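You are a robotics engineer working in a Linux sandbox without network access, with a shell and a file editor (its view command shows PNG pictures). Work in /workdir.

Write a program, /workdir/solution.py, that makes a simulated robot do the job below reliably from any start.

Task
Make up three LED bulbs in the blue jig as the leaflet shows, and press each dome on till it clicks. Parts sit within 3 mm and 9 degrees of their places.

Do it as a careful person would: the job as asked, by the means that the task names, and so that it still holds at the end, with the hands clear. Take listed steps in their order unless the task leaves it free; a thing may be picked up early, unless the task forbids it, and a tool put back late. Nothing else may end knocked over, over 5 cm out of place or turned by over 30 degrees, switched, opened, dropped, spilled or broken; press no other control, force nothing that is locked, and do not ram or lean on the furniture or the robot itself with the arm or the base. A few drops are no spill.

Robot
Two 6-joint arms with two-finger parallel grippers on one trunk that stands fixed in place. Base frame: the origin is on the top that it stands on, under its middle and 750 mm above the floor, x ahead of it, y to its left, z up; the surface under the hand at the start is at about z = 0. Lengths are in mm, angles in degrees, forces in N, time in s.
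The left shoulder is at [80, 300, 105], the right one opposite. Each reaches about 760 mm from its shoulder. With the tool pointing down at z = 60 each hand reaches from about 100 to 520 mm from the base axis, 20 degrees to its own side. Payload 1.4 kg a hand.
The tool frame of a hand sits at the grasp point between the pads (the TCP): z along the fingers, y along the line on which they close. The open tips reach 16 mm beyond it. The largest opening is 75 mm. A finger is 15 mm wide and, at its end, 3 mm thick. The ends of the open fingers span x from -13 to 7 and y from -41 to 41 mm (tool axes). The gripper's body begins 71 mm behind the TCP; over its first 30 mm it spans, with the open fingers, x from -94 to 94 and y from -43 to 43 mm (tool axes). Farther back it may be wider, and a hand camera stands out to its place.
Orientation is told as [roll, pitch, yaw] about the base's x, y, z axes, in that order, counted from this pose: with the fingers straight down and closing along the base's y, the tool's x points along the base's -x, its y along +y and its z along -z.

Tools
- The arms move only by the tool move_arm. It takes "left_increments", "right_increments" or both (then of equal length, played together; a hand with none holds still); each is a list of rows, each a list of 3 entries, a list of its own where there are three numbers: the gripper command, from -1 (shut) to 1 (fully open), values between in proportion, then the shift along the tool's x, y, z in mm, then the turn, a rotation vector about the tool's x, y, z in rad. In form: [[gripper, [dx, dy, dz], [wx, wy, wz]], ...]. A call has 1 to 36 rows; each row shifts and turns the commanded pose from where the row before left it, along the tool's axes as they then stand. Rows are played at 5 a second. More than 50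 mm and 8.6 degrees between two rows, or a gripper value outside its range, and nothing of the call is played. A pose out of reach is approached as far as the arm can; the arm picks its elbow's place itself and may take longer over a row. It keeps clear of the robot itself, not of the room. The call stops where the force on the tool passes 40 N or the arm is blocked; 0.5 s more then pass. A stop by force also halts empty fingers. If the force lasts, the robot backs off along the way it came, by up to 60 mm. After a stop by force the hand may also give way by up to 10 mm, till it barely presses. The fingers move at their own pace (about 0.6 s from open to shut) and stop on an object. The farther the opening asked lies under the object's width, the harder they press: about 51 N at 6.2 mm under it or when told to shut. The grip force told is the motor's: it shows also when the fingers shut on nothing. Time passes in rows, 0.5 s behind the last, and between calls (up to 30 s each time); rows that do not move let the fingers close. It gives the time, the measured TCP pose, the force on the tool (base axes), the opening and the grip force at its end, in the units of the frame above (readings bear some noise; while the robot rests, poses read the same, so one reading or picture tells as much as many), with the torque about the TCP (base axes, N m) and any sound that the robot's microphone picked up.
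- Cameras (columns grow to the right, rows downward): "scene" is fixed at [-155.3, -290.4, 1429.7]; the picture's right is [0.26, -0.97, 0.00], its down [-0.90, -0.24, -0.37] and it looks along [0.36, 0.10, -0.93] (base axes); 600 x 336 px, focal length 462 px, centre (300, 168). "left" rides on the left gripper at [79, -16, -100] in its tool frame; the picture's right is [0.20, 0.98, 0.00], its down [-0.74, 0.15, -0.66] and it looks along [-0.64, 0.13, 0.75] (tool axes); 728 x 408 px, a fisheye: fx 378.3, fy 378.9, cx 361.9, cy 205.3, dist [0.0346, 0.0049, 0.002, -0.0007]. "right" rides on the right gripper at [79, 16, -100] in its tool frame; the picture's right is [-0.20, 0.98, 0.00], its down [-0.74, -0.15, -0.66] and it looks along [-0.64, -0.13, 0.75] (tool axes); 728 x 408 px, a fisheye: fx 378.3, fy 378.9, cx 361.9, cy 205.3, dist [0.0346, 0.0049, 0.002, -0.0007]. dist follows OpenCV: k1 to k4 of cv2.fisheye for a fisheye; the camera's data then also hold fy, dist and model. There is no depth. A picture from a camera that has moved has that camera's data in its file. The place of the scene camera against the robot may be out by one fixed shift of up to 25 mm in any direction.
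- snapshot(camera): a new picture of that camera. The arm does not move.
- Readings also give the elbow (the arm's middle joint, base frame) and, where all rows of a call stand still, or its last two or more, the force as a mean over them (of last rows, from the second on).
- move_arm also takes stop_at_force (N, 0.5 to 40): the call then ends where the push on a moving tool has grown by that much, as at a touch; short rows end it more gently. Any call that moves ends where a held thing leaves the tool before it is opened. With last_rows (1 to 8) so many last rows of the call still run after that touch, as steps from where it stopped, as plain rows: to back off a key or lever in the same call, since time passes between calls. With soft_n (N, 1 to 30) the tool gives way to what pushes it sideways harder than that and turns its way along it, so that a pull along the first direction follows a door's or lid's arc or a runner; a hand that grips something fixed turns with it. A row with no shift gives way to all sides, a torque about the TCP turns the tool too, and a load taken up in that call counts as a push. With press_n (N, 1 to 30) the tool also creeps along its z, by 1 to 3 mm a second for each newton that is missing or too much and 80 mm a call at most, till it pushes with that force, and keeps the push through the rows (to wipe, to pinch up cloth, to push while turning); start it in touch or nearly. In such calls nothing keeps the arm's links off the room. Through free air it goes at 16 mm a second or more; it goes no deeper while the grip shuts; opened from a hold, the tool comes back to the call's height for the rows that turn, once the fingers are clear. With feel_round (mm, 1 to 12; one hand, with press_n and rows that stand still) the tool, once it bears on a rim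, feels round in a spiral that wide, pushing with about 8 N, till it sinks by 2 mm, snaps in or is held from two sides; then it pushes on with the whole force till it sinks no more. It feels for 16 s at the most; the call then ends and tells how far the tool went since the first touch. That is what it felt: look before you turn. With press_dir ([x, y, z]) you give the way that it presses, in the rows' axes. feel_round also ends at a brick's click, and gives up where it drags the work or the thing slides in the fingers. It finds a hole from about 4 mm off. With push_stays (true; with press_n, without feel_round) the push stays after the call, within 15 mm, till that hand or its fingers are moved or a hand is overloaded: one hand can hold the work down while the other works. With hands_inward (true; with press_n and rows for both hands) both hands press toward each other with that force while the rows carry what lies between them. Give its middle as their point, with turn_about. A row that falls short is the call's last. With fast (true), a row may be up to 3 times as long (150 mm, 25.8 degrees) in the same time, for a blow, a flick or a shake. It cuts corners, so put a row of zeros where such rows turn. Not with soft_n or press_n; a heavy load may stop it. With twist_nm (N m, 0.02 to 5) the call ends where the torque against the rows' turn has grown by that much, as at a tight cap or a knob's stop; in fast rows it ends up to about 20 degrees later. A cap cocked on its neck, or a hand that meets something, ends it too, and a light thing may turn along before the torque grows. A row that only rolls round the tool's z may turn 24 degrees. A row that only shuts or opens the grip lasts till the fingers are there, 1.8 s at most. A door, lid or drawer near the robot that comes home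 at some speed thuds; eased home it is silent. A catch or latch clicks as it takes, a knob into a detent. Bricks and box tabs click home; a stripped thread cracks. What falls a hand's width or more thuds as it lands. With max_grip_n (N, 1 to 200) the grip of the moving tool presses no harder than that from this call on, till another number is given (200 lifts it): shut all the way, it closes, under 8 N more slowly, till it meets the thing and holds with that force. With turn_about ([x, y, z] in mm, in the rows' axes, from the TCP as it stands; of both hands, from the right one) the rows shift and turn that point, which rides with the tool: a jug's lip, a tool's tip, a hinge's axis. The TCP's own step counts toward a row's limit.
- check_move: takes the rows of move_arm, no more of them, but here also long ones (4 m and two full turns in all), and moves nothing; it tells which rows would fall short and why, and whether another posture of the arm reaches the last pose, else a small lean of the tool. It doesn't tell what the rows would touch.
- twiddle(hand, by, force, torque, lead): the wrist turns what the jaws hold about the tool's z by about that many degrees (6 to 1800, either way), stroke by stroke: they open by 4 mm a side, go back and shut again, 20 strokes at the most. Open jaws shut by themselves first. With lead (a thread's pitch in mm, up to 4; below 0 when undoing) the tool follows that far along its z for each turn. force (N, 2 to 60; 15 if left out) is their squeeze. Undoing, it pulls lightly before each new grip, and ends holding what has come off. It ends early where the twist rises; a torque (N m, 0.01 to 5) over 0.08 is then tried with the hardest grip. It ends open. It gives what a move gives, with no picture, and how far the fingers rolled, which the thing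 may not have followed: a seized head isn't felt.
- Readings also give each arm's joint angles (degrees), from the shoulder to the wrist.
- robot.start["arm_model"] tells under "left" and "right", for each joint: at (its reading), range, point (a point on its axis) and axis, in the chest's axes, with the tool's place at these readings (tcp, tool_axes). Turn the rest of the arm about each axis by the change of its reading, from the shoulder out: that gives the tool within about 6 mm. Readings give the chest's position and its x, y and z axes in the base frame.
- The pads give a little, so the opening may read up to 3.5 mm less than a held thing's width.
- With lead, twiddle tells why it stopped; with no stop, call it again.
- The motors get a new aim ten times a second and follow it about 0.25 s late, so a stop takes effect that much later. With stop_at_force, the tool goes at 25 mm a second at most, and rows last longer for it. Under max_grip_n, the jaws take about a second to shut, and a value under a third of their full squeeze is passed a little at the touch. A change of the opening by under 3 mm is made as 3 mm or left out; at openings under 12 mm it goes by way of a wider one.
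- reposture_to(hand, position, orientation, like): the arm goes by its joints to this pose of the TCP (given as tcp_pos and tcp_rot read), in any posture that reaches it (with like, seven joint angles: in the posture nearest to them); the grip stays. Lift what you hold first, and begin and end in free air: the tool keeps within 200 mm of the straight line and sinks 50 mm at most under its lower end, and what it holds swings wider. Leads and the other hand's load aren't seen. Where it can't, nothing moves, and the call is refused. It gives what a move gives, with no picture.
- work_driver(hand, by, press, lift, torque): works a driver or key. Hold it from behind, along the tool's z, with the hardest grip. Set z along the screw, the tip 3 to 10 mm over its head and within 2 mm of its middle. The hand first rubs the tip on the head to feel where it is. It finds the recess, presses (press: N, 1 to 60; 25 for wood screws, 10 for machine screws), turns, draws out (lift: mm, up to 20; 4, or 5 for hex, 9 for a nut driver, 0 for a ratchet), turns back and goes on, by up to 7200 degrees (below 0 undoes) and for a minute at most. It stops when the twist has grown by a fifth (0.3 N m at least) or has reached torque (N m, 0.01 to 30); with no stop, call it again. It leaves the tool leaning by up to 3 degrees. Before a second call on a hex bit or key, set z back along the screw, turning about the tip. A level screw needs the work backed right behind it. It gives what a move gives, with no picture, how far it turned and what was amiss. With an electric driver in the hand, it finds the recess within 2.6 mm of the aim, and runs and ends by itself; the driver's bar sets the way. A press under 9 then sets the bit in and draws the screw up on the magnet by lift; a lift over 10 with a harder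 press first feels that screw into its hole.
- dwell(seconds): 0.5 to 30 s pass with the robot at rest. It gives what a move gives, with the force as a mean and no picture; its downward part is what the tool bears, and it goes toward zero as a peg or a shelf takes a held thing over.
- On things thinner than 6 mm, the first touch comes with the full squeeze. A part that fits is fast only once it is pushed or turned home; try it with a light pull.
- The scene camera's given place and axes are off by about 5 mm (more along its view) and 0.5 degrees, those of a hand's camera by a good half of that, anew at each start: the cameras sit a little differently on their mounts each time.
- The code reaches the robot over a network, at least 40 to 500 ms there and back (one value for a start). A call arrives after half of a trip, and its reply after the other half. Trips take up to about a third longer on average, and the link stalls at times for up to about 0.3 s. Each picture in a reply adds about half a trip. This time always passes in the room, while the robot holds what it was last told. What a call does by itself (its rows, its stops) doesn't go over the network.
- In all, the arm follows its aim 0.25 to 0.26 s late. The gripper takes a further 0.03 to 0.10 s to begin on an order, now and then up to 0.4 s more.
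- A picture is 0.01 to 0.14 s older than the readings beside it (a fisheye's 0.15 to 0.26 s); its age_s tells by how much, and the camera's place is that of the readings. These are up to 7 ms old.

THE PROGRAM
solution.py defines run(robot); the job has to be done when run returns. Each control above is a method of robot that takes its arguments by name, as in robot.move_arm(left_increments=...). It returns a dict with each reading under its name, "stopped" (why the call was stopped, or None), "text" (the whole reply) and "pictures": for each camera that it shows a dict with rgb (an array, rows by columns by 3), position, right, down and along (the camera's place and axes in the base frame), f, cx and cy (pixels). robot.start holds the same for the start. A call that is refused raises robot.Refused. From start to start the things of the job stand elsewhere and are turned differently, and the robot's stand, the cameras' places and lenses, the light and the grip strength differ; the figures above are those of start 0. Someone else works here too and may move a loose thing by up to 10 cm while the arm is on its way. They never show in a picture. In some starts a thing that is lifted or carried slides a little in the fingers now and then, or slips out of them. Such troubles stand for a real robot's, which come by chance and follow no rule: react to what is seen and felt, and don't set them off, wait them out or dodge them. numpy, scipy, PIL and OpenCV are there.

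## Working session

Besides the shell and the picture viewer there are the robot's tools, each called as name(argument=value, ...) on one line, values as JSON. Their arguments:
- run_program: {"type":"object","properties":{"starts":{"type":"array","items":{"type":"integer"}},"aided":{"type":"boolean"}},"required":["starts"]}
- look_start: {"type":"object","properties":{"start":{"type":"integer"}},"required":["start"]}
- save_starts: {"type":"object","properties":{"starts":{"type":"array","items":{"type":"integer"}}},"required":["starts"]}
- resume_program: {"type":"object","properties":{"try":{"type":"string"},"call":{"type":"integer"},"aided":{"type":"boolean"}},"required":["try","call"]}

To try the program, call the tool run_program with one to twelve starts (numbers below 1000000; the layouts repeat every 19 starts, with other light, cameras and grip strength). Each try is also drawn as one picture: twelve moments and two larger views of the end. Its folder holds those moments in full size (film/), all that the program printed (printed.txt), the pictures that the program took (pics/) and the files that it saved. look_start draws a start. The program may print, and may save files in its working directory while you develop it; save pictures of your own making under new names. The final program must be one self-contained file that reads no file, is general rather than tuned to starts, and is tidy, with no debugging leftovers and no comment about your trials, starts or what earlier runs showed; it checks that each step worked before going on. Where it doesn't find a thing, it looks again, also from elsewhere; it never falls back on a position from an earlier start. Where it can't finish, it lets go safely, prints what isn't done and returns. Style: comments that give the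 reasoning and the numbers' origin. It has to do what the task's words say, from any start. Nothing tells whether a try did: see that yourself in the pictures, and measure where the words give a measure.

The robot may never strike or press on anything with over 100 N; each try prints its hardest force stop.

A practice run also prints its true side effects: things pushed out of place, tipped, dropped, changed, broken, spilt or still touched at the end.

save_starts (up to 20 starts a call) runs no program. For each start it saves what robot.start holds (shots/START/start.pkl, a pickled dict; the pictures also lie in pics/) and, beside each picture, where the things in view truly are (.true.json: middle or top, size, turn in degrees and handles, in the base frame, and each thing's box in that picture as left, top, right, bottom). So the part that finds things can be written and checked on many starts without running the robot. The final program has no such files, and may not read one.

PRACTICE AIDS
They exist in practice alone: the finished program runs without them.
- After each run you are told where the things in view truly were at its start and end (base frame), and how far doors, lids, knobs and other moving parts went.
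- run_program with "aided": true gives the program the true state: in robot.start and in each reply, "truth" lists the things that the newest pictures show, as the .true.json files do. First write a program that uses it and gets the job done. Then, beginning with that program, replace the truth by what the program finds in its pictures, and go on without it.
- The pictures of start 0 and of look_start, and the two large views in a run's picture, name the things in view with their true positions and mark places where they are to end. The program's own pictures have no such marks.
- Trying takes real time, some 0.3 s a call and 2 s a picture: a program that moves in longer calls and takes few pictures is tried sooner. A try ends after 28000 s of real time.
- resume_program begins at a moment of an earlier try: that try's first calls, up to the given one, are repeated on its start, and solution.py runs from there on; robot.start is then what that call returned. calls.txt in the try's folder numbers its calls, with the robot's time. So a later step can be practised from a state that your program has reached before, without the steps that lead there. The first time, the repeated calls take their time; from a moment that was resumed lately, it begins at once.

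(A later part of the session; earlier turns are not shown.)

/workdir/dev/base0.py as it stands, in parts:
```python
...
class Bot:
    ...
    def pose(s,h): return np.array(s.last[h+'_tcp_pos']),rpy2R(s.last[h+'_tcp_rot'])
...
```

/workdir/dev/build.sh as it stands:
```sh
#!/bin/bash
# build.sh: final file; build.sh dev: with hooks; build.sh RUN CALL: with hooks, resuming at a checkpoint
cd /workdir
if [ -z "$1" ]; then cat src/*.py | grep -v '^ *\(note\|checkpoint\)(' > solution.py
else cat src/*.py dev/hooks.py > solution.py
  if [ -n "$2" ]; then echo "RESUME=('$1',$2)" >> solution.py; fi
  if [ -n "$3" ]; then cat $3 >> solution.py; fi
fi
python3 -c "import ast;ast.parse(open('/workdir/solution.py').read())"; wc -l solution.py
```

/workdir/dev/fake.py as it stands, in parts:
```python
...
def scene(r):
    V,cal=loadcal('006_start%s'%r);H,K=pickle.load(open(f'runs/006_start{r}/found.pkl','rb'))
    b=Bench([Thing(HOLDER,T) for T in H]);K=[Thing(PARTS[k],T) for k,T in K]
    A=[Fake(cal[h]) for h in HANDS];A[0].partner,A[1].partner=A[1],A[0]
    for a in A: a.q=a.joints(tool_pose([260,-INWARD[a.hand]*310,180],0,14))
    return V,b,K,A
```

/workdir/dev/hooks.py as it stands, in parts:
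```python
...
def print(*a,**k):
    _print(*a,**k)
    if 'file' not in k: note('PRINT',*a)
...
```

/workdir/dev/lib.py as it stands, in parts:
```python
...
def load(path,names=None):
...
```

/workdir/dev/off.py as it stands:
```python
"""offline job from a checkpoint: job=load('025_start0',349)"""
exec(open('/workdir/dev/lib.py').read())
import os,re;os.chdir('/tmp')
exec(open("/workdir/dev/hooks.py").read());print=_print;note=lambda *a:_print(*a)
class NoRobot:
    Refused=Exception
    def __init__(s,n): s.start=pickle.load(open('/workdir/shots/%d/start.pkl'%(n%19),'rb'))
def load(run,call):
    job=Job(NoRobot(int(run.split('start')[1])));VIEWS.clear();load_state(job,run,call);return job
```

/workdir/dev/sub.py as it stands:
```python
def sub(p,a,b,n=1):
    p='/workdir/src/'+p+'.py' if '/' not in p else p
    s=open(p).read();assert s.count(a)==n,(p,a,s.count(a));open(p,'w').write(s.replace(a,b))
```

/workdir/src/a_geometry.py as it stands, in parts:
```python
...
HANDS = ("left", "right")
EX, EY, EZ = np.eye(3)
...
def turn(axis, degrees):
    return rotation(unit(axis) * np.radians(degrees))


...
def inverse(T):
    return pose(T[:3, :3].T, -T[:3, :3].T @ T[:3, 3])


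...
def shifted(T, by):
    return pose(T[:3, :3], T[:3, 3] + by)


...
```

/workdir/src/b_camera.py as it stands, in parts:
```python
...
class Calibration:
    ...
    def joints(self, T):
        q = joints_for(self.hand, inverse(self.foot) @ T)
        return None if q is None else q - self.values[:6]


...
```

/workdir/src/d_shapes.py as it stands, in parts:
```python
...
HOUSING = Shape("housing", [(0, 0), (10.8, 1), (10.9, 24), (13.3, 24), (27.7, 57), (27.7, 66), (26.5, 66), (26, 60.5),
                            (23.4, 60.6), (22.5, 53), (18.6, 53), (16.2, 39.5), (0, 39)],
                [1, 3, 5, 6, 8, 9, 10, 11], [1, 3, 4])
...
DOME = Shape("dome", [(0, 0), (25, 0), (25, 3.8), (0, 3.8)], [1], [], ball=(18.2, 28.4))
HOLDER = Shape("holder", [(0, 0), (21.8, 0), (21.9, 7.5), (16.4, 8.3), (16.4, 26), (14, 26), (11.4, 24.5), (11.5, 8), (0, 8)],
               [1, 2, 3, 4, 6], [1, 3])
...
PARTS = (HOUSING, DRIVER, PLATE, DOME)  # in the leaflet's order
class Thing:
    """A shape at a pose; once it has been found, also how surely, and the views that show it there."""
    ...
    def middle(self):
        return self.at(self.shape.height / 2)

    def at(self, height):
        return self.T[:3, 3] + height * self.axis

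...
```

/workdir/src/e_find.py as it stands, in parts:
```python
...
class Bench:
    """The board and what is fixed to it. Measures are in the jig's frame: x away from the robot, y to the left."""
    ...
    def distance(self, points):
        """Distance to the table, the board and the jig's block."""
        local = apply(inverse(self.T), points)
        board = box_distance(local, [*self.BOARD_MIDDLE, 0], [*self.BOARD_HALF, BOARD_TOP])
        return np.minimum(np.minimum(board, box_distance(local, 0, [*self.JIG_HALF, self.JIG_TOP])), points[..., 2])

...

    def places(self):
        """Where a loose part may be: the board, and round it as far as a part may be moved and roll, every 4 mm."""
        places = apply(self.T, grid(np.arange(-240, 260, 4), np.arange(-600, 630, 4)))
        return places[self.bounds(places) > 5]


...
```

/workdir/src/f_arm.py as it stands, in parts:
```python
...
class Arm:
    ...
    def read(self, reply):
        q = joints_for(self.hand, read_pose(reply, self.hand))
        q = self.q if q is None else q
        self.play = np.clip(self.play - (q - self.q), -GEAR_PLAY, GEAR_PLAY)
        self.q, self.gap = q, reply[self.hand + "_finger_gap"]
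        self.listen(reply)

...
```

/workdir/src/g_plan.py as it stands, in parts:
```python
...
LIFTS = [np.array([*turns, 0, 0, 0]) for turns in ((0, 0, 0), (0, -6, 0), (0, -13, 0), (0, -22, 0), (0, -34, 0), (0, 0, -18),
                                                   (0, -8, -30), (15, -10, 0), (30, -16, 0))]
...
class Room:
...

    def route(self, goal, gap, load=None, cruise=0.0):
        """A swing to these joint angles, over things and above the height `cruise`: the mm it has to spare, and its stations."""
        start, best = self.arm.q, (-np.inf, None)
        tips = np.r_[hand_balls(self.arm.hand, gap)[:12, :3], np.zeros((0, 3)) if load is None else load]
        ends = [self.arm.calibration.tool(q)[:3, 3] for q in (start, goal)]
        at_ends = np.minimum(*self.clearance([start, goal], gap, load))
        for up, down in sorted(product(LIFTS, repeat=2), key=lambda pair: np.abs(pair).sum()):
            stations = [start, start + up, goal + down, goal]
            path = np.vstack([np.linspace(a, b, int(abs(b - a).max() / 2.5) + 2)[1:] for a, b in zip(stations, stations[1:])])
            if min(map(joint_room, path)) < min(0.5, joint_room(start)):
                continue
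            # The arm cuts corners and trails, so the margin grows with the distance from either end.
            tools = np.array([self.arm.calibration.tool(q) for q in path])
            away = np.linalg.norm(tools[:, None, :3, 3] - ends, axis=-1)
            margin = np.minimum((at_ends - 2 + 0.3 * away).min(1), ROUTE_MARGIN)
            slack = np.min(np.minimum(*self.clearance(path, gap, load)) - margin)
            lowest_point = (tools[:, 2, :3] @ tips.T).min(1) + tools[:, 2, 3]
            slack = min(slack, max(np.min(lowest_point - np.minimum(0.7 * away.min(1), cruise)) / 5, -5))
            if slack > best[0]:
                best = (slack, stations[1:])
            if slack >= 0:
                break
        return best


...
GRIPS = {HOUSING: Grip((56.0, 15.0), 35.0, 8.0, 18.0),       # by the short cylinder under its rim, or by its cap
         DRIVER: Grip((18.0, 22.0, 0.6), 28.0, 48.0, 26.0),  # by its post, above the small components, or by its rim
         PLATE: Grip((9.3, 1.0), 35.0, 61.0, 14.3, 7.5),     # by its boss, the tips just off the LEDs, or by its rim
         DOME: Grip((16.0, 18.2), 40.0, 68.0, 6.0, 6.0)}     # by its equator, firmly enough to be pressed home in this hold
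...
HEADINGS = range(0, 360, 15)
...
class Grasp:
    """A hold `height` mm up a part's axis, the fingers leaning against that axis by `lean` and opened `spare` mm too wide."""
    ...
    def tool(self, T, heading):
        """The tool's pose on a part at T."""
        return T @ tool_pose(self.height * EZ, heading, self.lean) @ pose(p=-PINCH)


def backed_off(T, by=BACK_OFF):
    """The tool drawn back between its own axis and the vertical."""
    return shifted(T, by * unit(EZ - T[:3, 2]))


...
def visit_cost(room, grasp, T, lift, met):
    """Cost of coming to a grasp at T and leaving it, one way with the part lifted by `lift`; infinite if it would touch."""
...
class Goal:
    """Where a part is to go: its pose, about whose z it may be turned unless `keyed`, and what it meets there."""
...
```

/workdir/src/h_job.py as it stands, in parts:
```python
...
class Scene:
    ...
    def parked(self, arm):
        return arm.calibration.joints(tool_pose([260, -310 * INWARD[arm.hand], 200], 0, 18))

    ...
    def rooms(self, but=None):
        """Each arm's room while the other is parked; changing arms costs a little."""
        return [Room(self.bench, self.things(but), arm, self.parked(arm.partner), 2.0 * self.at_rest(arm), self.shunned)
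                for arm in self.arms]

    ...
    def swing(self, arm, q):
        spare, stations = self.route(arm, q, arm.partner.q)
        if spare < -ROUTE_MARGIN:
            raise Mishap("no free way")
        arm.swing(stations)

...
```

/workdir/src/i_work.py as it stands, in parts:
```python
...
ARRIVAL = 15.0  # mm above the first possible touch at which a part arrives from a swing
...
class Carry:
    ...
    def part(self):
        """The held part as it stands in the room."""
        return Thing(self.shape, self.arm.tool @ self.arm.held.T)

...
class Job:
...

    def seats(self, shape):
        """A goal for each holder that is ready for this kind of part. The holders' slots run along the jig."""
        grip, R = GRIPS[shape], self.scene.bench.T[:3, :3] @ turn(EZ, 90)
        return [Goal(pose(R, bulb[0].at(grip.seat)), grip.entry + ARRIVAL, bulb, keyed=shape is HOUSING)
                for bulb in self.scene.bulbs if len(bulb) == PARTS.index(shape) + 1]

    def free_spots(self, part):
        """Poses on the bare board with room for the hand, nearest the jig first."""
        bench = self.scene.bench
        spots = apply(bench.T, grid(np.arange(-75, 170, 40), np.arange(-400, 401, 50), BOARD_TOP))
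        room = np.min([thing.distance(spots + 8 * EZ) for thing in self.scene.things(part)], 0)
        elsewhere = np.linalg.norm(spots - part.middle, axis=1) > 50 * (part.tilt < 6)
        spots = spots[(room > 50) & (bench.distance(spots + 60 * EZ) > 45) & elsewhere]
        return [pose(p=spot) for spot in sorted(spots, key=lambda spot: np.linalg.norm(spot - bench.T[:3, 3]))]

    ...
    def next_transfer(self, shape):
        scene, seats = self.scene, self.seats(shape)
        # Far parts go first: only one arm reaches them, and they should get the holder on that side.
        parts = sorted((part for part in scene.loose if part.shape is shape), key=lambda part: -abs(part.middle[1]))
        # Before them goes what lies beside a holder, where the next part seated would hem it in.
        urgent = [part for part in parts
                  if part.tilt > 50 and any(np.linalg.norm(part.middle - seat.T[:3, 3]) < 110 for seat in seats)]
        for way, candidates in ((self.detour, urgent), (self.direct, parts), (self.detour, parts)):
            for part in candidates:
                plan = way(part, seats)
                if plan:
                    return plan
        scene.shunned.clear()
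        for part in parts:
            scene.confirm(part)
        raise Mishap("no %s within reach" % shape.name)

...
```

```bash
cd /workdir; cat > dev/t65.py <<'E'
"""cost of taking a part on the near side of the jig: empty jig / first of its kind / last of its kind"""
exec(open('/workdir/dev/lib.py').read())
note = lambda *a: None
from multiprocessing import Pool
class R:
    start = pickle.load(open('/workdir/shots/0/start.pkl', 'rb'))
def make(jig, n):
    job = Job(R); sc = job.scene
    sc.bench = Bench([Thing(HOLDER, pose(p=[jig[0], jig[1] + y, 32])) for y in (95, 0, -95)])
    sc.bulbs = [[h] + [Thing(s, pose(p=h.at(GRIPS[s].seat))) for s in PARTS[:n]] for h in sc.bench.holders]
    for a in sc.arms: a.q = a.command = sc.parked(a)
    return job
def take_cost(sc, part):
    best = np.inf
    for spare, lean, room in product((18, 9), range(-40, 70, 10), sc.rooms()):
        c = 0.15 * abs(lean - 16) + 1.5 * (18 - spare)
        g = Grasp(part.shape, GRIPS[part.shape].heights[0], lean, spare)
        if g.sound and c < best:
            best = min(best, c + min(visit_cost(room, g, g.tool(part.T, h), 15., [part]) for h in HEADINGS))
    return best
def case(a):
    k, jig, dx, y = a; shape = PARTS[k]; out = []
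    for n in sorted({0, k, k + 1}):
        sc = make(jig, n).scene; part = Thing(shape, pose(p=[jig[0] + dx, jig[1] + y, 12])); sc.loose = [part]
        out.append(take_cost(sc, part))
    return '/'.join('--' if c == np.inf else '%2d' % c for c in out)
if __name__ == '__main__':
    ys = range(-170, 171, 34)
    with Pool(2) as P:
        for k in (3, 1):
            for jig in ((264, -140), (264, -190), (264, 10), (314, -190)):
                for dx in (-100, -75):
                    print(PARTS[k].name[:3], jig, dx, '  '.join(P.map(case, [(k, jig, dx, y) for y in ys])), flush=True)
E
time python3 dev/t65.py
```

```text
dom (264, -140) -100 16/16/16  15/25/25   9/19/19   3/ 5/ 5   1/ 2/ 2   0/ 2/ 4   0/ 1/ 2   0/ 0/ 2   0/ 2/ 4   0/ 0/ 0   0/ 0/ 0
dom (264, -140) -75  4/ 4/ 4   7/38/38   5/21/21   2/ 6/ 8   1/ 5/ 8   1/ 4/ 7   1/ 6/11   1/ 3/ 6   2/ 4/ 9   0/ 2/ 4   0/ 0/ 1
dom (264, -190) -100  7/ 7/ 7  16/16/16  21/--/--  14/25/25   5/10/10   2/ 3/ 4   0/ 1/ 2   0/ 0/ 2   0/ 2/ 3   0/ 0/ 0   0/ 0/ 0
dom (264, -190) -75  3/ 3/ 3  12/24/24  15/--/--   4/30/31   2/11/11   2/ 6/ 8   1/ 5/ 7   1/ 4/ 7   1/ 4/ 6   1/ 2/ 4   0/ 0/ 1
dom (264, 10) -100  0/ 0/ 0   0/ 0/ 0   0/ 2/ 3   0/ 0/ 2   0/ 1/ 2   0/ 2/ 3   0/ 1/ 2   0/ 0/ 2   0/ 2/ 3   0/ 0/ 0   2/ 2/ 2
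dom (264, 10) -75  0/ 1/ 1   1/ 4/ 7   1/ 4/ 6   2/ 5/10   1/ 5/ 9   1/ 5/ 7   1/ 5/ 9   2/ 5/ 9   1/ 4/ 6   1/ 5/ 7   1/ 3/ 3
dom (314, -190) -100  2/ 2/ 2   2/ 2/ 2   2/ 6/ 6   2/ 3/ 4   2/ 3/ 3   1/ 2/ 4   0/ 1/ 3   0/ 0/ 2   0/ 2/ 4   0/ 0/ 0   0/ 0/ 0
dom (314, -190) -75  1/ 1/ 1   2/ 5/ 8   2/15/16   1/ 5/ 9   1/ 9/10   1/ 4/ 6   1/ 4/ 6   0/ 3/ 6   1/ 4/ 6   0/ 2/ 3   0/ 0/ 1
dri (264, -140) -100 11/11/11  11/15/15   7/ 9/ 9   3/ 5/ 5   2/ 2/ 2   0/ 1/ 1   0/ 0/ 0   0/ 0/ 0   0/ 2/ 2   0/ 0/ 0   0/ 0/ 0
dri (264, -140) -75  5/ 5/ 5   4/14/14   4/ 9/ 9   2/ 6/ 6   0/ 5/ 5   0/ 5/ 5   0/ 5/ 5   0/ 3/ 3   0/ 4/ 4   0/ 2/ 2   0/ 0/ 0
dri (264, -190) -100  7/ 7/ 7  10/10/10  15/24/24  13/19/19   5/ 8/ 8   2/ 3/ 3   0/ 0/ 0   0/ 0/ 0   0/ 1/ 1   0/ 0/ 0   0/ 0/ 0
dri (264, -190) -75  3/ 3/ 3   4/10/10   5/23/23   4/17/17   2/ 9/ 9   2/ 6/ 6   0/ 5/ 5   0/ 4/ 4   0/ 4/ 4   0/ 2/ 2   0/ 0/ 0
dri (264, 10) -100  0/ 0/ 0   0/ 0/ 0   0/ 1/ 1   0/ 0/ 0   0/ 0/ 0   0/ 2/ 2   0/ 0/ 0   0/ 0/ 0   0/ 1/ 1   0/ 0/ 0   2/ 2/ 2
dri (264, 10) -75  0/ 1/ 1   0/ 4/ 4   0/ 4/ 4   0/ 5/ 5   0/ 5/ 5   0/ 5/ 5   0/ 4/ 4   0/ 5/ 5   0/ 4/ 4   0/ 5/ 5   1/ 3/ 3
dri (314, -190) -100  2/ 2/ 2   2/ 2/ 2   2/ 5/ 5   2/ 3/ 3   2/ 3/ 3   1/ 2/ 2   0/ 1/ 1   0/ 0/ 0   0/ 2/ 2   0/ 0/ 0   0/ 0/ 0
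dri (314, -190) -75  1/ 1/ 1   2/ 5/ 5   2/ 8/ 8   1/ 5/ 5   1/ 6/ 6   1/ 4/ 4   0/ 4/ 4   0/ 3/ 3   0/ 3/ 3   0/ 2/ 2   0/ 0/ 0
real	3m23.163s
user	6m21.183s
sys	0m0.083s
```

```bash
cd /workdir; python3 - <<'E'
exec(open('dev/sub.py').read())
sub('e_find', '''    def places(self):
''', '''    def hemmed_in(self, points):
        """Which points lie between an arm's base and a holder where a housing would leave the hand under 5 mm of room."""
        def nearest(posts):
            return np.min([np.linalg.norm((points - post)[..., :2], axis=-1) for post in posts], 0)

        return nearest(map(arm_base, HANDS)) + nearest(holder.middle for holder in self.holders) < 225

    def places(self):
''')
sub('i_work', '''    def seats(self, shape):
        """A goal for each holder that is ready for this kind of part. The holders' slots run along the jig."""
        grip, R = GRIPS[shape], self.scene.bench.T[:3, :3] @ turn(EZ, 90)
        return [Goal(pose(R, bulb[0].at(grip.seat)), grip.entry + ARRIVAL, bulb, keyed=shape is HOUSING)
                for bulb in self.scene.bulbs if len(bulb) == PARTS.index(shape) + 1]
''', '''    def seats(self, shape, due=None):
        """A goal for this kind of part in each holder that is ready for it, or for the earlier kind that is now `due`."""
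        grip, R = GRIPS[shape], self.scene.bench.T[:3, :3] @ turn(EZ, 90)  # the holders' slots run along the jig
        return [Goal(pose(R, bulb[0].at(grip.seat)), grip.entry + ARRIVAL, bulb, keyed=shape is HOUSING)
                for bulb in self.scene.bulbs if len(bulb) == PARTS.index(due or shape) + 1]
''')
sub('i_work', '''(bench.distance(spots + 60 * EZ) > 45) & elsewhere]''', '''(bench.distance(spots + 60 * EZ) > 45) & elsewhere & ~bench.hemmed_in(spots)]''')
sub('i_work', '''        # Before them goes what lies beside a holder, where the next part seated would hem it in.
        urgent = [part for part in parts
                  if part.tilt > 50 and any(np.linalg.norm(part.middle - seat.T[:3, 3]) < 110 for seat in seats)]
        for way, candidates in ((self.detour, urgent), (self.direct, parts), (self.detour, parts)):
            for part in candidates:
                plan = way(part, seats)
''', '''        # Before them goes what the next part seated would hem in. The housings would do that to parts of any kind.
        urgent = [part for part in parts if scene.bench.hemmed_in(part.middle)
                  or part.tilt > 50 and any(np.linalg.norm(part.middle - seat.T[:3, 3]) < 110 for seat in seats)]
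        early = [part for part in scene.loose if shape is HOUSING and part not in parts and scene.bench.hemmed_in(part.middle)]
        for way, candidates in ((self.detour, early), (self.direct, urgent), (self.detour, urgent),
                                (self.direct, parts), (self.detour, parts)):
            for part in candidates:
                plan = way(part, self.seats(part.shape, shape))
''')
sub('g_plan', '''    def route(self, goal, gap''', '''    def lifts(self, q):
        """The joint turns with which a swing may leave q or come to it; out of a narrow place only straight up is free."""
        above = [self.arm.calibration.joints(shifted(self.arm.calibration.tool(q), up * EZ)) for up in (40, 70)]
        return LIFTS + [higher - q for higher in above if higher is not None]

    def route(self, goal, gap''')
sub('g_plan', '''sorted(product(LIFTS, repeat=2), key''', '''sorted(product(self.lifts(start), self.lifts(goal)), key''')
sub('h_job', '''        spare, stations = self.route(arm, q, arm.partner.q)
''', '''        spare, stations = self.route(arm, q, arm.partner.q)
        note("swing", arm.hand, spare, *([] if stations is None else [(stations[0] - arm.q).round(), (stations[1] - q).round()]))
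''')
E
cat > dev/t66.py <<'E'
exec(open('/workdir/dev/off.py').read())
note=lambda *a:None
def d(p): return None if p is None else (p.part.shape.name,p.part.middle.round(),p.arm.hand,round(p.cost,1),p.grasp.lean,round(p.grasp.opening),p.part_at[:3,3].round(),p.arm.calibration.joints(p.take).round(),p.arm.calibration.joints(p.put).round())
for call in (52,303):
    job=load('053_start117',call);sc=job.scene
    t=time.time();plan=job.next_transfer(HOUSING if call==52 else DOME);print(d(plan),time.time()-t)
    part=plan.part;arm=plan.arm
    arm.q=sc.parked(arm);arm.gap=arm.opening=plan.grasp.opening
    print('in',sc.route(arm,arm.calibration.joints(backed_off(plan.take)),sc.parked(arm.partner)))
    arm.held=Thing(DOME,inverse(plan.take)@part.T);sc.loose.remove(part);arm.gap=55;arm.opening=0
    arm.q=arm.command=arm.calibration.joints(shifted(plan.take,18*EZ));goal=arm.calibration.joints(shifted(plan.put,15*EZ))
    print('out',arm.q,sc.route(arm,goal,sc.parked(arm.partner)))
E
python3 dev/t66.py
```

```text
('dome', array([ 175., -260.,   36.]), 'right', np.float64(17.9), -10, 74, array([347., -36.,  12.]), array([  4., -11., 137.,  64.,  85.,  18.]), array([31., 32., 86., 65., 79., 75.])) 6.039656400680542
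in (np.float64(2.0), [array([ -3.8 , -19.02, 101.98,  79.52,  88.69,  -4.71]), array([  3.77, -13.19, 111.08,  74.07,  84.98,  17.32]), array([  3.77, -13.19, 129.08,  74.07,  84.98,  17.32])])
out [  4.26 -12.51 134.17  68.27  84.89  17.81] (np.float64(0.24686793511107794), [array([  4.29, -15.21, 119.99,  85.14,  84.89,  17.84]), array([30.85, 25.2 , 83.6 , 67.95, 79.36, 74.64]), array([30.85, 31.2 , 83.6 , 67.95, 79.36, 74.64])])
('dome', array([ 175., -260.,   36.]), 'right', np.float64(29.2), -20, 74, array([ 389., -185.,   12.]), array([-18., -10., 142.,  65.,  75.,  39.]), array([ 34.,  28.,  96.,  64., 108., -71.])) 10.696269512176514
in (np.float64(-4.9867606378188185), [array([ -3.8 , -32.02, 101.98,  79.52,  88.69,  -4.71]), array([-19.6 , -14.97, 125.54,  85.68,  75.79,  37.49]), array([-19.7 , -13.  , 133.38,  75.89,  75.82,  37.39])])
out [-18.07 -12.49 138.59  69.79  75.35  38.99] (np.float64(-19.985695896903742), [array([-18.07, -46.49, 138.59,  69.79,  75.35,  38.99]), array([ 34.34,  -7.24,  94.07,  66.66, 107.77, -70.53]), array([ 34.34,  26.76,  94.07,  66.66, 107.77, -70.53])])
```

```bash
cd /workdir; dev/build.sh dev
```

```text
1999 solution.py
```

run_program(starts=[117,136,129,130,131,132,133,134], aided=true)

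```text
start 117: the program ran to its end; ended at 1070 s after 433 calls; force stops 0; side effects: none; picture: runs/054_start117/film.png
truly, at the start (base frame, mm): bulb housing middle [158.0, 211.0, 45.0], turned -121.0 degrees; green driver board middle [419.0, -99.0, 26.0], turned 95.0 degrees; yellow-dotted lamp plate middle [254.0, -350.0, 26.0], turned -90.0 degrees; bulb housing middle [174.0, -125.0, 45.0], turned -150.0 degrees; green driver board middle [337.0, 275.0, 26.0], turned -155.0 degrees; yellow-dotted lamp plate middle [254.0, -425.0, 26.0], turned -90.0 degrees; bulb housing middle [198.0, 71.0, 45.0], turned 26.0 degrees; green driver board middle [430.0, 257.0, 26.0], turned -61.0 degrees; yellow-dotted lamp plate middle [254.0, -500.0, 26.0], turned -90.0 degrees; opal dome middle [399.0, -280.0, 35.0], turned 132.0 degrees; opal dome middle [159.0, -385.0, 35.0], turned 65.0 degrees; opal dome middle [175.0, -262.0, 35.0], turned -10.0 degrees; bulb job board middle [309.0, -140.0, 19.0], turned -90.0 degrees; blue bulb jig middle [264.0, -140.0, 35.0], turned -90.0 degrees; bulb leaflet middle [577.0, -145.0, 133.0], turned -91.0 degrees
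truly, at the end (base frame, mm): bulb housing middle [264.0, -235.0, 73.0], turned 91.0 degrees; green driver board middle [265.0, -235.0, 94.0], turned 52.0 degrees; yellow-dotted lamp plate middle [264.0, -45.0, 99.0], turned -29.0 degrees; bulb housing middle [264.0, -45.0, 73.0], turned -93.0 degrees; green driver board middle [264.0, -45.0, 94.0], turned 136.0 degrees; yellow-dotted lamp plate middle [264.0, -140.0, 99.0], turned -37.0 degrees; bulb housing middle [264.0, -140.0, 73.0], turned -87.0 degrees; green driver board middle [264.0, -140.0, 94.0], turned -116.0 degrees; yellow-dotted lamp plate middle [265.0, -235.0, 99.0], turned -28.0 degrees; opal dome middle [264.0, -235.0, 123.0], turned 118.0 degrees; opal dome middle [264.0, -140.0, 123.0], turned 51.0 degrees; opal dome middle [264.0, -45.0, 123.0], turned 26.0 degrees; blue bulb jig middle [264.0, -140.0, 35.0], turned -90.0 degrees; bulb job board middle [309.0, -140.0, 19.0], turned -90.0 degrees; bulb leaflet middle [577.0, -145.0, 133.0], turned -91.0 degrees
Setback: the dome did not go in

start 136: the program ran to its end; ended at 899 s after 390 calls; force stops 0; side effects: none; picture: runs/054_start136/film.png
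truly, at the start (base frame, mm): bulb housing middle [158.0, 211.0, 45.0], turned -121.0 degrees; green driver board middle [419.0, -99.0, 26.0], turned 95.0 degrees; yellow-dotted lamp plate middle [254.0, -350.0, 26.0], turned -90.0 degrees; bulb housing middle [174.0, -125.0, 45.0], turned -150.0 degrees; green driver board middle [337.0, 275.0, 26.0], turned -155.0 degrees; yellow-dotted lamp plate middle [254.0, -425.0, 26.0], turned -90.0 degrees; bulb housing middle [198.0, 71.0, 45.0], turned 26.0 degrees; green driver board middle [430.0, 257.0, 26.0], turned -61.0 degrees; yellow-dotted lamp plate middle [254.0, -500.0, 26.0], turned -90.0 degrees; opal dome middle [399.0, -280.0, 35.0], turned 132.0 degrees; opal dome middle [159.0, -385.0, 35.0], turned 65.0 degrees; opal dome middle [175.0, -262.0, 35.0], turned -10.0 degrees; bulb job board middle [309.0, -140.0, 19.0], turned -90.0 degrees; blue bulb jig middle [264.0, -140.0, 35.0], turned -90.0 degrees; bulb leaflet middle [577.0, -145.0, 133.0], turned -91.0 degrees
truly, at the end (base frame, mm): bulb housing middle [264.0, -140.0, 73.0], turned 93.0 degrees; green driver board middle [264.0, -235.0, 94.0], turned 51.0 degrees; yellow-dotted lamp plate middle [264.0, -235.0, 99.0], turned -47.0 degrees; bulb housing middle [264.0, -45.0, 73.0], turned -87.0 degrees; green driver board middle [265.0, -45.0, 94.0], turned 146.0 degrees; yellow-dotted lamp plate middle [265.0, -139.0, 99.0], turned -29.0 degrees; bulb housing middle [264.0, -235.0, 73.0], turned -90.0 degrees; green driver board middle [265.0, -139.0, 94.0], turned -123.0 degrees; yellow-dotted lamp plate middle [264.0, -44.0, 99.0], turned -1.0 degrees; opal dome middle [264.0, -235.0, 123.0], turned 118.0 degrees; opal dome middle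 [264.0, -45.0, 123.0], turned -40.0 degrees; opal dome middle [264.0, -140.0, 123.0], turned -84.0 degrees; blue bulb jig middle [264.0, -140.0, 35.0], turned -90.0 degrees; bulb job board middle [309.0, -140.0, 19.0], turned -90.0 degrees; bulb leaflet middle [577.0, -145.0, 133.0], turned -91.0 degrees
Setback: the housing is not where it was

start 129: the program ran to its end; ended at 900 s after 382 calls; force stops 0; side effects: none; picture: runs/054_start129/film.png
truly, at the start (base frame, mm): bulb housing middle [286.0, 382.0, 19.0], turned 169.0 degrees; green driver board middle [472.0, 71.0, 26.0], turned -78.0 degrees; yellow-dotted lamp plate middle [304.0, -300.0, 26.0], turned -90.0 degrees; bulb housing middle [325.0, 251.0, 45.0], turned 159.0 degrees; green driver board middle [264.0, 186.0, 26.0], turned -175.0 degrees; yellow-dotted lamp plate middle [304.0, -375.0, 26.0], turned -90.0 degrees; bulb housing middle [408.0, 340.0, 45.0], turned -98.0 degrees; green driver board middle [489.0, 186.0, 26.0], turned -94.0 degrees; yellow-dotted lamp plate middle [304.0, -450.0, 26.0], turned -90.0 degrees; opal dome middle [457.0, -312.0, 35.0], turned 38.0 degrees; opal dome middle [235.0, -331.0, 35.0], turned -105.0 degrees; opal dome middle [482.0, -421.0, 35.0], turned 161.0 degrees; bulb job board middle [359.0, -90.0, 19.0], turned -90.0 degrees; blue bulb jig middle [314.0, -90.0, 35.0], turned -90.0 degrees; bulb leaflet middle [628.0, -49.0, 133.0], turned -92.0 degrees; fan job board middle [244.0, -90.0, -187.0], turned -90.0 degrees
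truly, at the end (base frame, mm): bulb housing middle [314.0, -185.0, 73.0], turned 89.0 degrees; green driver board middle [315.0, -185.0, 94.0], turned -99.0 degrees; yellow-dotted lamp plate middle [315.0, -184.0, 99.0], turned -63.0 degrees; bulb housing middle [314.0, -90.0, 73.0], turned 91.0 degrees; green driver board middle [314.0, 5.0, 94.0], turned 126.0 degrees; yellow-dotted lamp plate middle [314.0, -89.0, 99.0], turned -23.0 degrees; bulb housing middle [314.0, 5.0, 73.0], turned -87.0 degrees; green driver board middle [314.0, -89.0, 94.0], turned -140.0 degrees; yellow-dotted lamp plate middle [314.0, 6.0, 99.0], turned -17.0 degrees; opal dome middle [314.0, 5.0, 123.0], turned 112.0 degrees; opal dome middle [314.0, -90.0, 123.0], turned -16.0 degrees; opal dome middle [314.0, -185.0, 123.0], turned -95.0 degrees; blue bulb jig middle [314.0, -90.0, 35.0], turned -90.0 degrees; bulb job board middle [359.0, -90.0, 19.0], turned -90.0 degrees; nylon terminal holder middle [103.0, -158.0, -179.0], turned -78.0 degrees
truly, parts that move: mailer left inner wall turns from 90 (shut) to 0 (open) degrees: -0 at the start, -0 to -0 on the way, -0 at the end
Setback: the dome is not where it was

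start 130: the program ran to its end; ended at 788 s after 372 calls; force stops 0; side effects: none; picture: runs/054_start130/film.png
truly, at the start (base frame, mm): bulb housing middle [215.0, 110.0, 45.0], turned 116.0 degrees; green driver board middle [454.0, -183.0, 26.0], turned -174.0 degrees; yellow-dotted lamp plate middle [304.0, -400.0, 26.0], turned -90.0 degrees; bulb housing middle [226.0, 283.0, 20.0], turned -166.0 degrees; green driver board middle [374.0, 218.0, 26.0], turned 180.0 degrees; yellow-dotted lamp plate middle [304.0, -475.0, 26.0], turned -90.0 degrees; bulb housing middle [210.0, -7.0, 45.0], turned -40.0 degrees; green driver board middle [485.0, 139.0, 26.0], turned 163.0 degrees; yellow-dotted lamp plate middle [304.0, -550.0, 26.0], turned -90.0 degrees; opal dome middle [456.0, -312.0, 35.0], turned -169.0 degrees; opal dome middle [212.0, -306.0, 35.0], turned 75.0 degrees; opal dome middle [211.0, -439.0, 35.0], turned 167.0 degrees; bulb job board middle [359.0, -190.0, 19.0], turned -90.0 degrees; blue bulb jig middle [314.0, -190.0, 35.0], turned -90.0 degrees; bulb leaflet middle [626.0, -234.0, 133.0], turned -89.0 degrees
truly, at the end (base frame, mm): bulb housing middle [314.0, -95.0, 73.0], turned 91.0 degrees; green driver board middle [314.0, -190.0, 94.0], turned 155.0 degrees; bulb housing middle [314.0, -190.0, 73.0], turned -89.0 degrees; green driver board middle [314.0, -95.0, 94.0], turned 132.0 degrees; bulb housing middle [314.0, -285.0, 73.0], turned -93.0 degrees; green driver board middle [314.0, -285.0, 94.0], turned 72.0 degrees; opal dome middle [314.0, -190.0, 123.0], turned 175.0 degrees; opal dome middle [314.0, -95.0, 123.0], turned -165.0 degrees; opal dome middle [314.0, -285.0, 123.0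], turned -119.0 degrees; blue bulb jig middle [314.0, -190.0, 35.0], turned -90.0 degrees; bulb job board middle [359.0, -190.0, 19.0], turned -90.0 degrees; bulb leaflet middle [626.0, -234.0, 133.0], turned -89.0 degrees

start 131: the program ran to its end; ended at 779 s after 346 calls; force stops 0; side effects: none; picture: runs/054_start131/film.png
truly, at the start (base frame, mm): bulb housing middle [164.0, 63.0, 45.0], turned -64.0 degrees; green driver board middle [389.0, 191.0, 26.0], turned -45.0 degrees; yellow-dotted lamp plate middle [254.0, -200.0, 26.0], turned -90.0 degrees; bulb housing middle [177.0, 224.0, 45.0], turned 178.0 degrees; green driver board middle [346.0, 248.0, 26.0], turned -29.0 degrees; yellow-dotted lamp plate middle [254.0, -275.0, 26.0], turned -90.0 degrees; bulb housing middle [333.0, 465.0, 33.0], turned 167.0 degrees; green driver board middle [252.0, 448.0, 26.0], turned 16.0 degrees; yellow-dotted lamp plate middle [254.0, -350.0, 26.0], turned -90.0 degrees; opal dome middle [371.0, -57.0, 35.0], turned -172.0 degrees; opal dome middle [282.0, -423.0, 35.0], turned -102.0 degrees; opal dome middle [178.0, -238.0, 35.0], turned -169.0 degrees; bulb job board middle [309.0, 10.0, 19.0], turned -90.0 degrees; bulb leaflet middle [582.0, 22.0, 133.0], turned -91.0 degrees; blue bulb jig middle [264.0, 10.0, 35.0], turned -90.0 degrees
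truly, at the end (base frame, mm): bulb housing middle [264.0, -85.0, 73.0], turned -87.0 degrees; bulb housing middle [264.0, 10.0, 73.0], turned 87.0 degrees; bulb housing middle [264.0, 105.0, 73.0], turned 89.0 degrees; opal dome middle [264.0, 105.0, 123.0], turned -143.0 degrees; opal dome middle [264.0, 10.0, 123.0], turned -12.0 degrees; opal dome middle [264.0, -85.0, 123.0], turned 9.0 degrees; blue bulb jig middle [264.0, 10.0, 35.0], turned -90.0 degrees; bulb job board middle [309.0, 10.0, 19.0], turned -90.0 degrees; bulb leaflet middle [582.0, 22.0, 133.0], turned -91.0 degrees; new armature middle [169.0, -710.0, 78.0], turned -90.0 degrees
Setback: the driver board is not where it was

start 132: the program ran to its end; ended at 837 s after 370 calls; force stops 0; side effects: none; picture: runs/054_start132/film.png
truly, at the start (base frame, mm): bulb housing middle [454.0, 147.0, 45.0], turned 149.0 degrees; green driver board middle [392.0, -153.0, 26.0], turned -180.0 degrees; yellow-dotted lamp plate middle [304.0, -350.0, 26.0], turned -90.0 degrees; bulb housing middle [229.0, -113.0, 45.0], turned -83.0 degrees; green driver board middle [231.0, -45.0, 26.0], turned 109.0 degrees; yellow-dotted lamp plate middle [304.0, -425.0, 26.0], turned -90.0 degrees; bulb housing middle [241.0, 214.0, 45.0], turned 170.0 degrees; green driver board middle [303.0, 314.0, 19.0], turned 12.0 degrees; yellow-dotted lamp plate middle [304.0, -500.0, 26.0], turned -90.0 degrees; opal dome middle [469.0, -208.0, 35.0], turned 43.0 degrees; opal dome middle [369.0, -599.0, 29.0], turned -159.0 degrees; opal dome middle [465.0, -516.0, 35.0], turned 136.0 degrees; blue bulb jig middle [314.0, -140.0, 35.0], turned -90.0 degrees; bulb job board middle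 [359.0, -140.0, 19.0], turned -90.0 degrees; new armature middle [219.0, -860.0, 78.0], turned -90.0 degrees; wooden armature block middle [219.0, -860.0, 12.0], turned -90.0 degrees
truly, at the end (base frame, mm): bulb housing middle [314.0, -140.0, 73.0], turned 93.0 degrees; green driver board middle [314.0, -235.0, 94.0], turned -177.0 degrees; yellow-dotted lamp plate middle [314.0, -235.0, 99.0], turned -49.0 degrees; bulb housing middle [314.0, -235.0, 73.0], turned -91.0 degrees; green driver board middle [314.0, -140.0, 94.0], turned 108.0 degrees; yellow-dotted lamp plate middle [314.0, -44.0, 99.0], turned -18.0 degrees; bulb housing middle [314.0, -45.0, 73.0], turned 87.0 degrees; green driver board middle [314.0, -44.0, 94.0], turned -79.0 degrees; yellow-dotted lamp plate middle [315.0, -140.0, 99.0], turned -12.0 degrees; opal dome middle [314.0, -45.0, 123.0], turned 29.0 degrees; opal dome middle [314.0, -235.0, 123.0], turned -84.0 degrees; opal dome middle [314.0, -140.0, 123.0], turned -162.0 degrees; blue bulb jig middle [314.0, -140.0, 35.0], turned -90.0 degrees; bulb job board middle [359.0, -140.0, 19.0], turned -90.0 degrees; bulb leaflet middle [630.0, -133.0, 133.0], turned -91.0 degrees

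start 133: the program ran to its end; ended at 846 s after 386 calls; force stops 0; side effects: none; picture: runs/054_start133/film.png
truly, at the start (base frame, mm): bulb housing middle [219.0, 10.0, 45.0], turned -36.0 degrees; green driver board middle [485.0, 31.0, 26.0], turned -47.0 degrees; yellow-dotted lamp plate middle [304.0, -400.0, 26.0], turned -90.0 degrees; bulb housing middle [484.0, 147.0, 45.0], turned 123.0 degrees; green driver board middle [244.0, -104.0, 26.0], turned -107.0 degrees; yellow-dotted lamp plate middle [304.0, -475.0, 26.0], turned -90.0 degrees; bulb housing middle [405.0, 246.0, 45.0], turned 159.0 degrees; green driver board middle [229.0, 237.0, 26.0], turned 66.0 degrees; yellow-dotted lamp plate middle [304.0, -550.0, 26.0], turned -90.0 degrees; opal dome middle [430.0, -220.0, 35.0], turned -148.0 degrees; opal dome middle [436.0, -542.0, 35.0], turned 166.0 degrees; opal dome middle [366.0, -629.0, 35.0], turned 64.0 degrees; bulb job board middle [359.0, -190.0, 19.0], turned -90.0 degrees; blue bulb jig middle [314.0, -190.0, 35.0], turned -90.0 degrees; bulb leaflet middle [626.0, -209.0, 133.0], turned -90.0 degrees
truly, at the end (base frame, mm): bulb housing middle [314.0, -285.0, 73.0], turned 87.0 degrees; green driver board middle [314.0, -285.0, 94.0], turned -50.0 degrees; yellow-dotted lamp plate middle [314.0, -285.0, 99.0], turned -34.0 degrees; bulb housing middle [314.0, -190.0, 73.0], turned 93.0 degrees; green driver board middle [314.0, -191.0, 94.0], turned -79.0 degrees; yellow-dotted lamp plate middle [314.0, -190.0, 99.0], turned -19.0 degrees; bulb housing middle [314.0, -95.0, 73.0], turned 90.0 degrees; green driver board middle [315.0, -95.0, 94.0], turned 75.0 degrees; yellow-dotted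 lamp plate middle [315.0, -95.0, 99.0], turned 0.0 degrees; opal dome middle [314.0, -285.0, 123.0], turned -61.0 degrees; opal dome middle [314.0, -190.0, 123.0], turned -121.0 degrees; opal dome middle [314.0, -95.0, 123.0], turned 167.0 degrees; blue bulb jig middle [314.0, -190.0, 35.0], turned -90.0 degrees; bulb job board middle [359.0, -190.0, 19.0], turned -90.0 degrees; bulb leaflet middle [626.0, -209.0, 133.0], turned -90.0 degrees
Setback: the housing is not where it was

start 134: the program ran to its end; ended at 887 s after 391 calls; force stops 0; side effects: none; picture: runs/054_start134/film.png
truly, at the start (base frame, mm): bulb housing middle [234.0, 149.0, 45.0], turned 82.0 degrees; green driver board middle [341.0, -63.0, 26.0], turned 9.0 degrees; yellow-dotted lamp plate middle [254.0, -300.0, 26.0], turned -90.0 degrees; bulb housing middle [339.0, 406.0, 20.0], turned -168.0 degrees; green driver board middle [359.0, 230.0, 26.0], turned 106.0 degrees; yellow-dotted lamp plate middle [254.0, -375.0, 26.0], turned -90.0 degrees; bulb housing middle [456.0, 193.0, 45.0], turned -64.0 degrees; green driver board middle [156.0, 270.0, 26.0], turned -175.0 degrees; yellow-dotted lamp plate middle [254.0, -450.0, 26.0], turned -90.0 degrees; opal dome middle [426.0, -179.0, 35.0], turned -16.0 degrees; opal dome middle [338.0, -335.0, 35.0], turned 50.0 degrees; opal dome middle [336.0, -524.0, 35.0], turned 40.0 degrees; bulb job board middle [309.0, -90.0, 19.0], turned -90.0 degrees; blue bulb jig middle [264.0, -90.0, 35.0], turned -90.0 degrees; bulb leaflet middle [577.0, -101.0, 133.0], turned -91.0 degrees
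truly, at the end (base frame, mm): bulb housing middle [264.0, -90.0, 73.0], turned 92.0 degrees; green driver board middle [265.0, 5.0, 94.0], turned 73.0 degrees; yellow-dotted lamp plate middle [264.0, 6.0, 99.0], turned -6.0 degrees; bulb housing middle [264.0, -185.0, 73.0], turned -93.0 degrees; green driver board middle [265.0, -90.0, 94.0], turned 63.0 degrees; bulb housing middle [264.0, 5.0, 73.0], turned -88.0 degrees; green driver board middle [265.0, -185.0, 94.0], turned -159.0 degrees; opal dome middle [264.0, 5.0, 123.0], turned 0.0 degrees; opal dome middle [264.0, -90.0, 123.0], turned 111.0 degrees; opal dome middle [264.0, -185.0, 123.0], turned 116.0 degrees; blue bulb jig middle [264.0, -90.0, 35.0], turned -90.0 degrees; bulb job board middle [309.0, -90.0, 19.0], turned -90.0 degrees; bulb leaflet middle [577.0, -101.0, 133.0], turned -91.0 degrees
```

```bash
cd /workdir; grep -h "swing" runs/054_*/log.txt | awk '{print int($5)}' | sort -n | uniq -c | tr '\n' ';'; echo; for s in 117 136 129 130 131 132 133 134; do awk -v s=$s '/swing/ && $5<-5.5 {print s, $0}' runs/054_start$s/log.txt; done | cut -c1-150; awk '/PLAN dome/{n++} n>=2' runs/054_start117/log.txt | grep -v "press\|vet\|swing" | cut -c1-190 | head -90
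```

```text
      1 -4;      4 -1;     50 0;     22 1;    122 2;     14 3;     12 4;     18 5;     15 6;      9 7;     11 8;      9 9;      4 10;      2 11;      7 12;     13 13;      3 14;      5 15;      3 16;      1 17;      4 18;      2 19;      2 20;      1 21;
[301 v63] PLAN dome right 1.99 lean 20 h 16.0 [ 399.65 -275.31   35.49] 0.26 -> [ 264.17 -231.54  100.  ] 0.0
[303 v64] take dome right 20 [ 399.65 -275.31   35.49] 0.26 [-0.45 -0.06  0.29  0.4   0.08  0.  ] 0.68
[305 v64]     reach [ 1.05 -0.35  1.2  -0.1  -0.1  -0.15] 1.65 [ 0.01 -0.02  0.2  -0.11 -0.09 -0.06]
[306 v64]     reach [ 0.54  0.04  0.1  -0.07  0.04  0.09] 0.55 [-0.02 -0.09  0.12 -0.07 -0.03  0.04]
[308 v64] gap 55.0 56.4 [ 0.54  0.04  0.11 -0.07  0.04  0.09]
[311 v65] held [-0.65 -0.43  0.6   0.03  0.04 -0.01] [0.81 0.66 0.54 0.68 0.29 0.26 0.69 0.25 0.09 0.25]
[311 v65]   nest [0.85 0.26] [0.56]
[312 v65]     reach [ 0.09 -0.77  0.8   0.12  0.04  0.18] 1.1 [ 0.13  0.01  0.07 -0.07  0.12  0.18]
[314 v65]   dip [1.6  0.97 1.3  0.   0.1  0.04]
[315 v65]   push 0 7 [-0.18  0.3   1.21  0.21 -0.25 -0.02]
[322 v65] KEY heard snap
[327 v66] inspect dome 0.79 0.57 3.33
[327 v66] CHECKPOINT 327 cpu 69 sim None
[329 v66] PLAN dome right 14.61 lean -10 h 16.0 [347.8  -36.12  35.66] 1.77 -> [262.31 -41.17 100.  ] 0.0
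[331 v67] take dome right -10 [347.8  -36.12  35.66] 1.77 [-0.04 -0.02  0.58  0.   -0.    0.  ] 0.87
[333 v67]     reach [-0.17  0.62  0.55 -0.06  0.05 -0.23] 0.84 [-0.05  0.01  0.07 -0.08 -0.01 -0.2 ]
[335 v67] gap 55.2 56.4 [-0.22  0.59  0.54 -0.06  0.05 -0.23]
[338 v68] held [ 0.83 -0.29  0.24  0.04 -0.02  0.01] [0.9  0.77 0.79 0.68 0.77 0.79 0.69 0.36 0.34 0.39]
[338 v68]   nest [-0.5   0.46] []
[339 v68]     reach [ 0.97 -0.22  2.27  0.1  -0.07 -0.36] 2.48 [ 0.06 -0.02  0.22 -0.17 -0.01 -0.08]
[341 v68]   dip [ 3.17  4.65  4.69  0.68 -0.61  0.06]
[342 v68]   push 0 7 [ 2.13  3.13  4.4   1.02 -0.89  0.33]
[345 v68]   dip [ 3.44  1.55  3.03 -0.28 -0.39  0.09]
[346 v68]   push 1 7 [ 1.63 -0.93  3.14  0.04 -0.77  0.06]
[349 v68]   dip [ 3.67  4.58  4.48  0.8  -0.54 -0.03]
[350 v68]   push 2 7 [ 3.01  4.32  4.3   1.02 -0.9  -0.07]
[352 v69] held [-0.21 -0.06 -0.49  0.05 -0.07  0.01] [0.91 0.76 0.79 0.65 0.43 0.41 0.33 0.21 0.24 0.33]
[352 v69]   nest [-0.1  -0.05] []
[353 v69]     reach [ 0.24  1.86 -0.74  0.08 -0.07  0.3 ] 2.04 [-0.07 -0.13  0.04  0.17 -0.01  0.11]
[355 v69]   dip [ 2.25  3.7   4.09  0.5  -0.48 -0.02]
[356 v69]   push 0 7 [ 1.47  1.69  4.1   0.77 -0.64 -0.16]
[359 v69]   dip [ 3.71  1.42  3.73  0.13 -0.28 -0.09]
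[360 v69]   push 1 7 [ 3.38 -1.44  3.36  0.43 -0.76 -0.01]
[363 v69]   dip [ 4.2   3.    4.12  0.17 -0.61 -0.17]
[364 v69]   push 2 7 [ 1.12  1.96  4.41  0.43 -0.77 -0.01]
[366 v70] held [ 0.03  0.04 -0.14  0.02 -0.02  0.  ] [0.87 0.76 0.76 0.67 0.74 0.76 0.67 0.32 0.27 0.31]
[366 v70]   nest [0.13 0.29] []
[367 v70]     reach [ 0.04  0.15  1.6   0.07 -0.17 -0.13] 1.62 [-0.04  0.02  0.17 -0.13 -0.08 -0.12]
[369 v70]   dip [ 3.3   5.14  5.3   0.64 -0.3   0.17]
[370 v70]   push 0 7 [ 2.29  4.    5.81  1.24 -0.74  0.2 ]
[373 v70]   dip [ 4.11  5.91  6.04  1.07 -0.6   0.06]
[374 v70]   push 1 7 [ 5.89  5.07  5.95  1.58 -1.02  0.17]
[377 v70]   push 2 7 [ 2.37  6.42  6.41  1.03 -0.8   0.06]
[379 v71] held [ 0.    0.   -0.03  0.02 -0.04  0.  ] [0.86 0.74 0.73 0.63 0.71 0.73 0.64 0.34 0.29 0.35]
[379 v71]   nest [-0.27 -0.17] []
[380 v71]     reach [-0.24  1.21  0.41  0.3  -0.04 -0.09] 1.33 [-0.06  0.    0.06  0.1   0.05 -0.11]
[382 v71]   dip [ 2.1   0.    3.27 -0.44 -0.18 -0.11]
[383 v71]   push 0 7 [ 0.76 -1.78  3.19  0.05 -0.7  -0.2 ]
[386 v71]   dip [ 3.13  0.53  3.19 -0.25 -0.22 -0.07]
[387 v71]   push 1 7 [ 2.6  -3.65  3.2   0.09 -0.5  -0.2 ]
[390 v71]   dip [ 2.37  2.66  4.43  0.24 -0.34  0.01]
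[391 v71]   push 2 7 [-0.86  1.56  4.23  0.6  -0.52 -0.02]
[392 v71] PRINT Setback: the dome did not go in
[395 v72] held [ 0.06  0.12 -0.37  0.    0.01  0.  ] [1.01 0.87 0.87 0.87 0.87 0.87 0.87 0.54 0.52 0.54]
[396 v72]     reach [-0.32  0.2   1.05 -0.05 -0.26  0.23] 1.09 [-0.05  0.08 -0.   -0.01 -0.07  0.04]
[401 v73] spot dome [348.47 -34.72  38.43] [349. -35.  36.] t0 0.87 [348. -36.  30.] t161 0.62
[405 v75] confirm dome 0.8 [348.88 -35.2   35.43] 1.73
[407 v75] PLAN dome right 16.2 lean 10 h 16.0 [348.88 -35.2   35.43] 1.73 -> [262.31 -41.17 100.  ] 0.0
[409 v76] take dome right 10 [348.88 -35.2   35.43] 1.73 [-0.14 -0.01  0.56 -0.41 -0.9  -0.03] 0.7
[411 v76]     reach [ 0.3  -0.01  1.49  0.16 -0.11 -0.02] 1.53 [ 0.03  0.12  0.03 -0.03  0.03  0.01]
[413 v76] gap 55.7 56.4 [ 0.34 -0.13  1.59  0.15 -0.16 -0.03]
[416 v77] held [-0.3  -0.39  0.42  0.15 -0.03 -0.03] [0.62 0.48 0.46 0.5  0.4  0.37 0.35 0.19 0.2  0.17 0.15 0.2  0.25 0.2  0.17 0.2 ]
[416 v77]   nest [ 0.07 -0.55] [0.66]
[417 v77]     reach [ 0.82 -0.39 -1.36 -0.15 -0.01 -0.31] 1.64 [ 0.04 -0.05 -0.06  0.07 -0.06 -0.07]
[419 v77]   dip [ 0.55  3.28  1.91  0.26  0.14 -0.04]
[420 v77]   push 0 7 [-0.56  1.74  1.81  0.54  0.01 -0.02]
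[427 v77] KEY heard snap
[432 v78] inspect dome 0.79 1.72 1.34
[432 v78] CHECKPOINT 432 cpu 80 sim None
```

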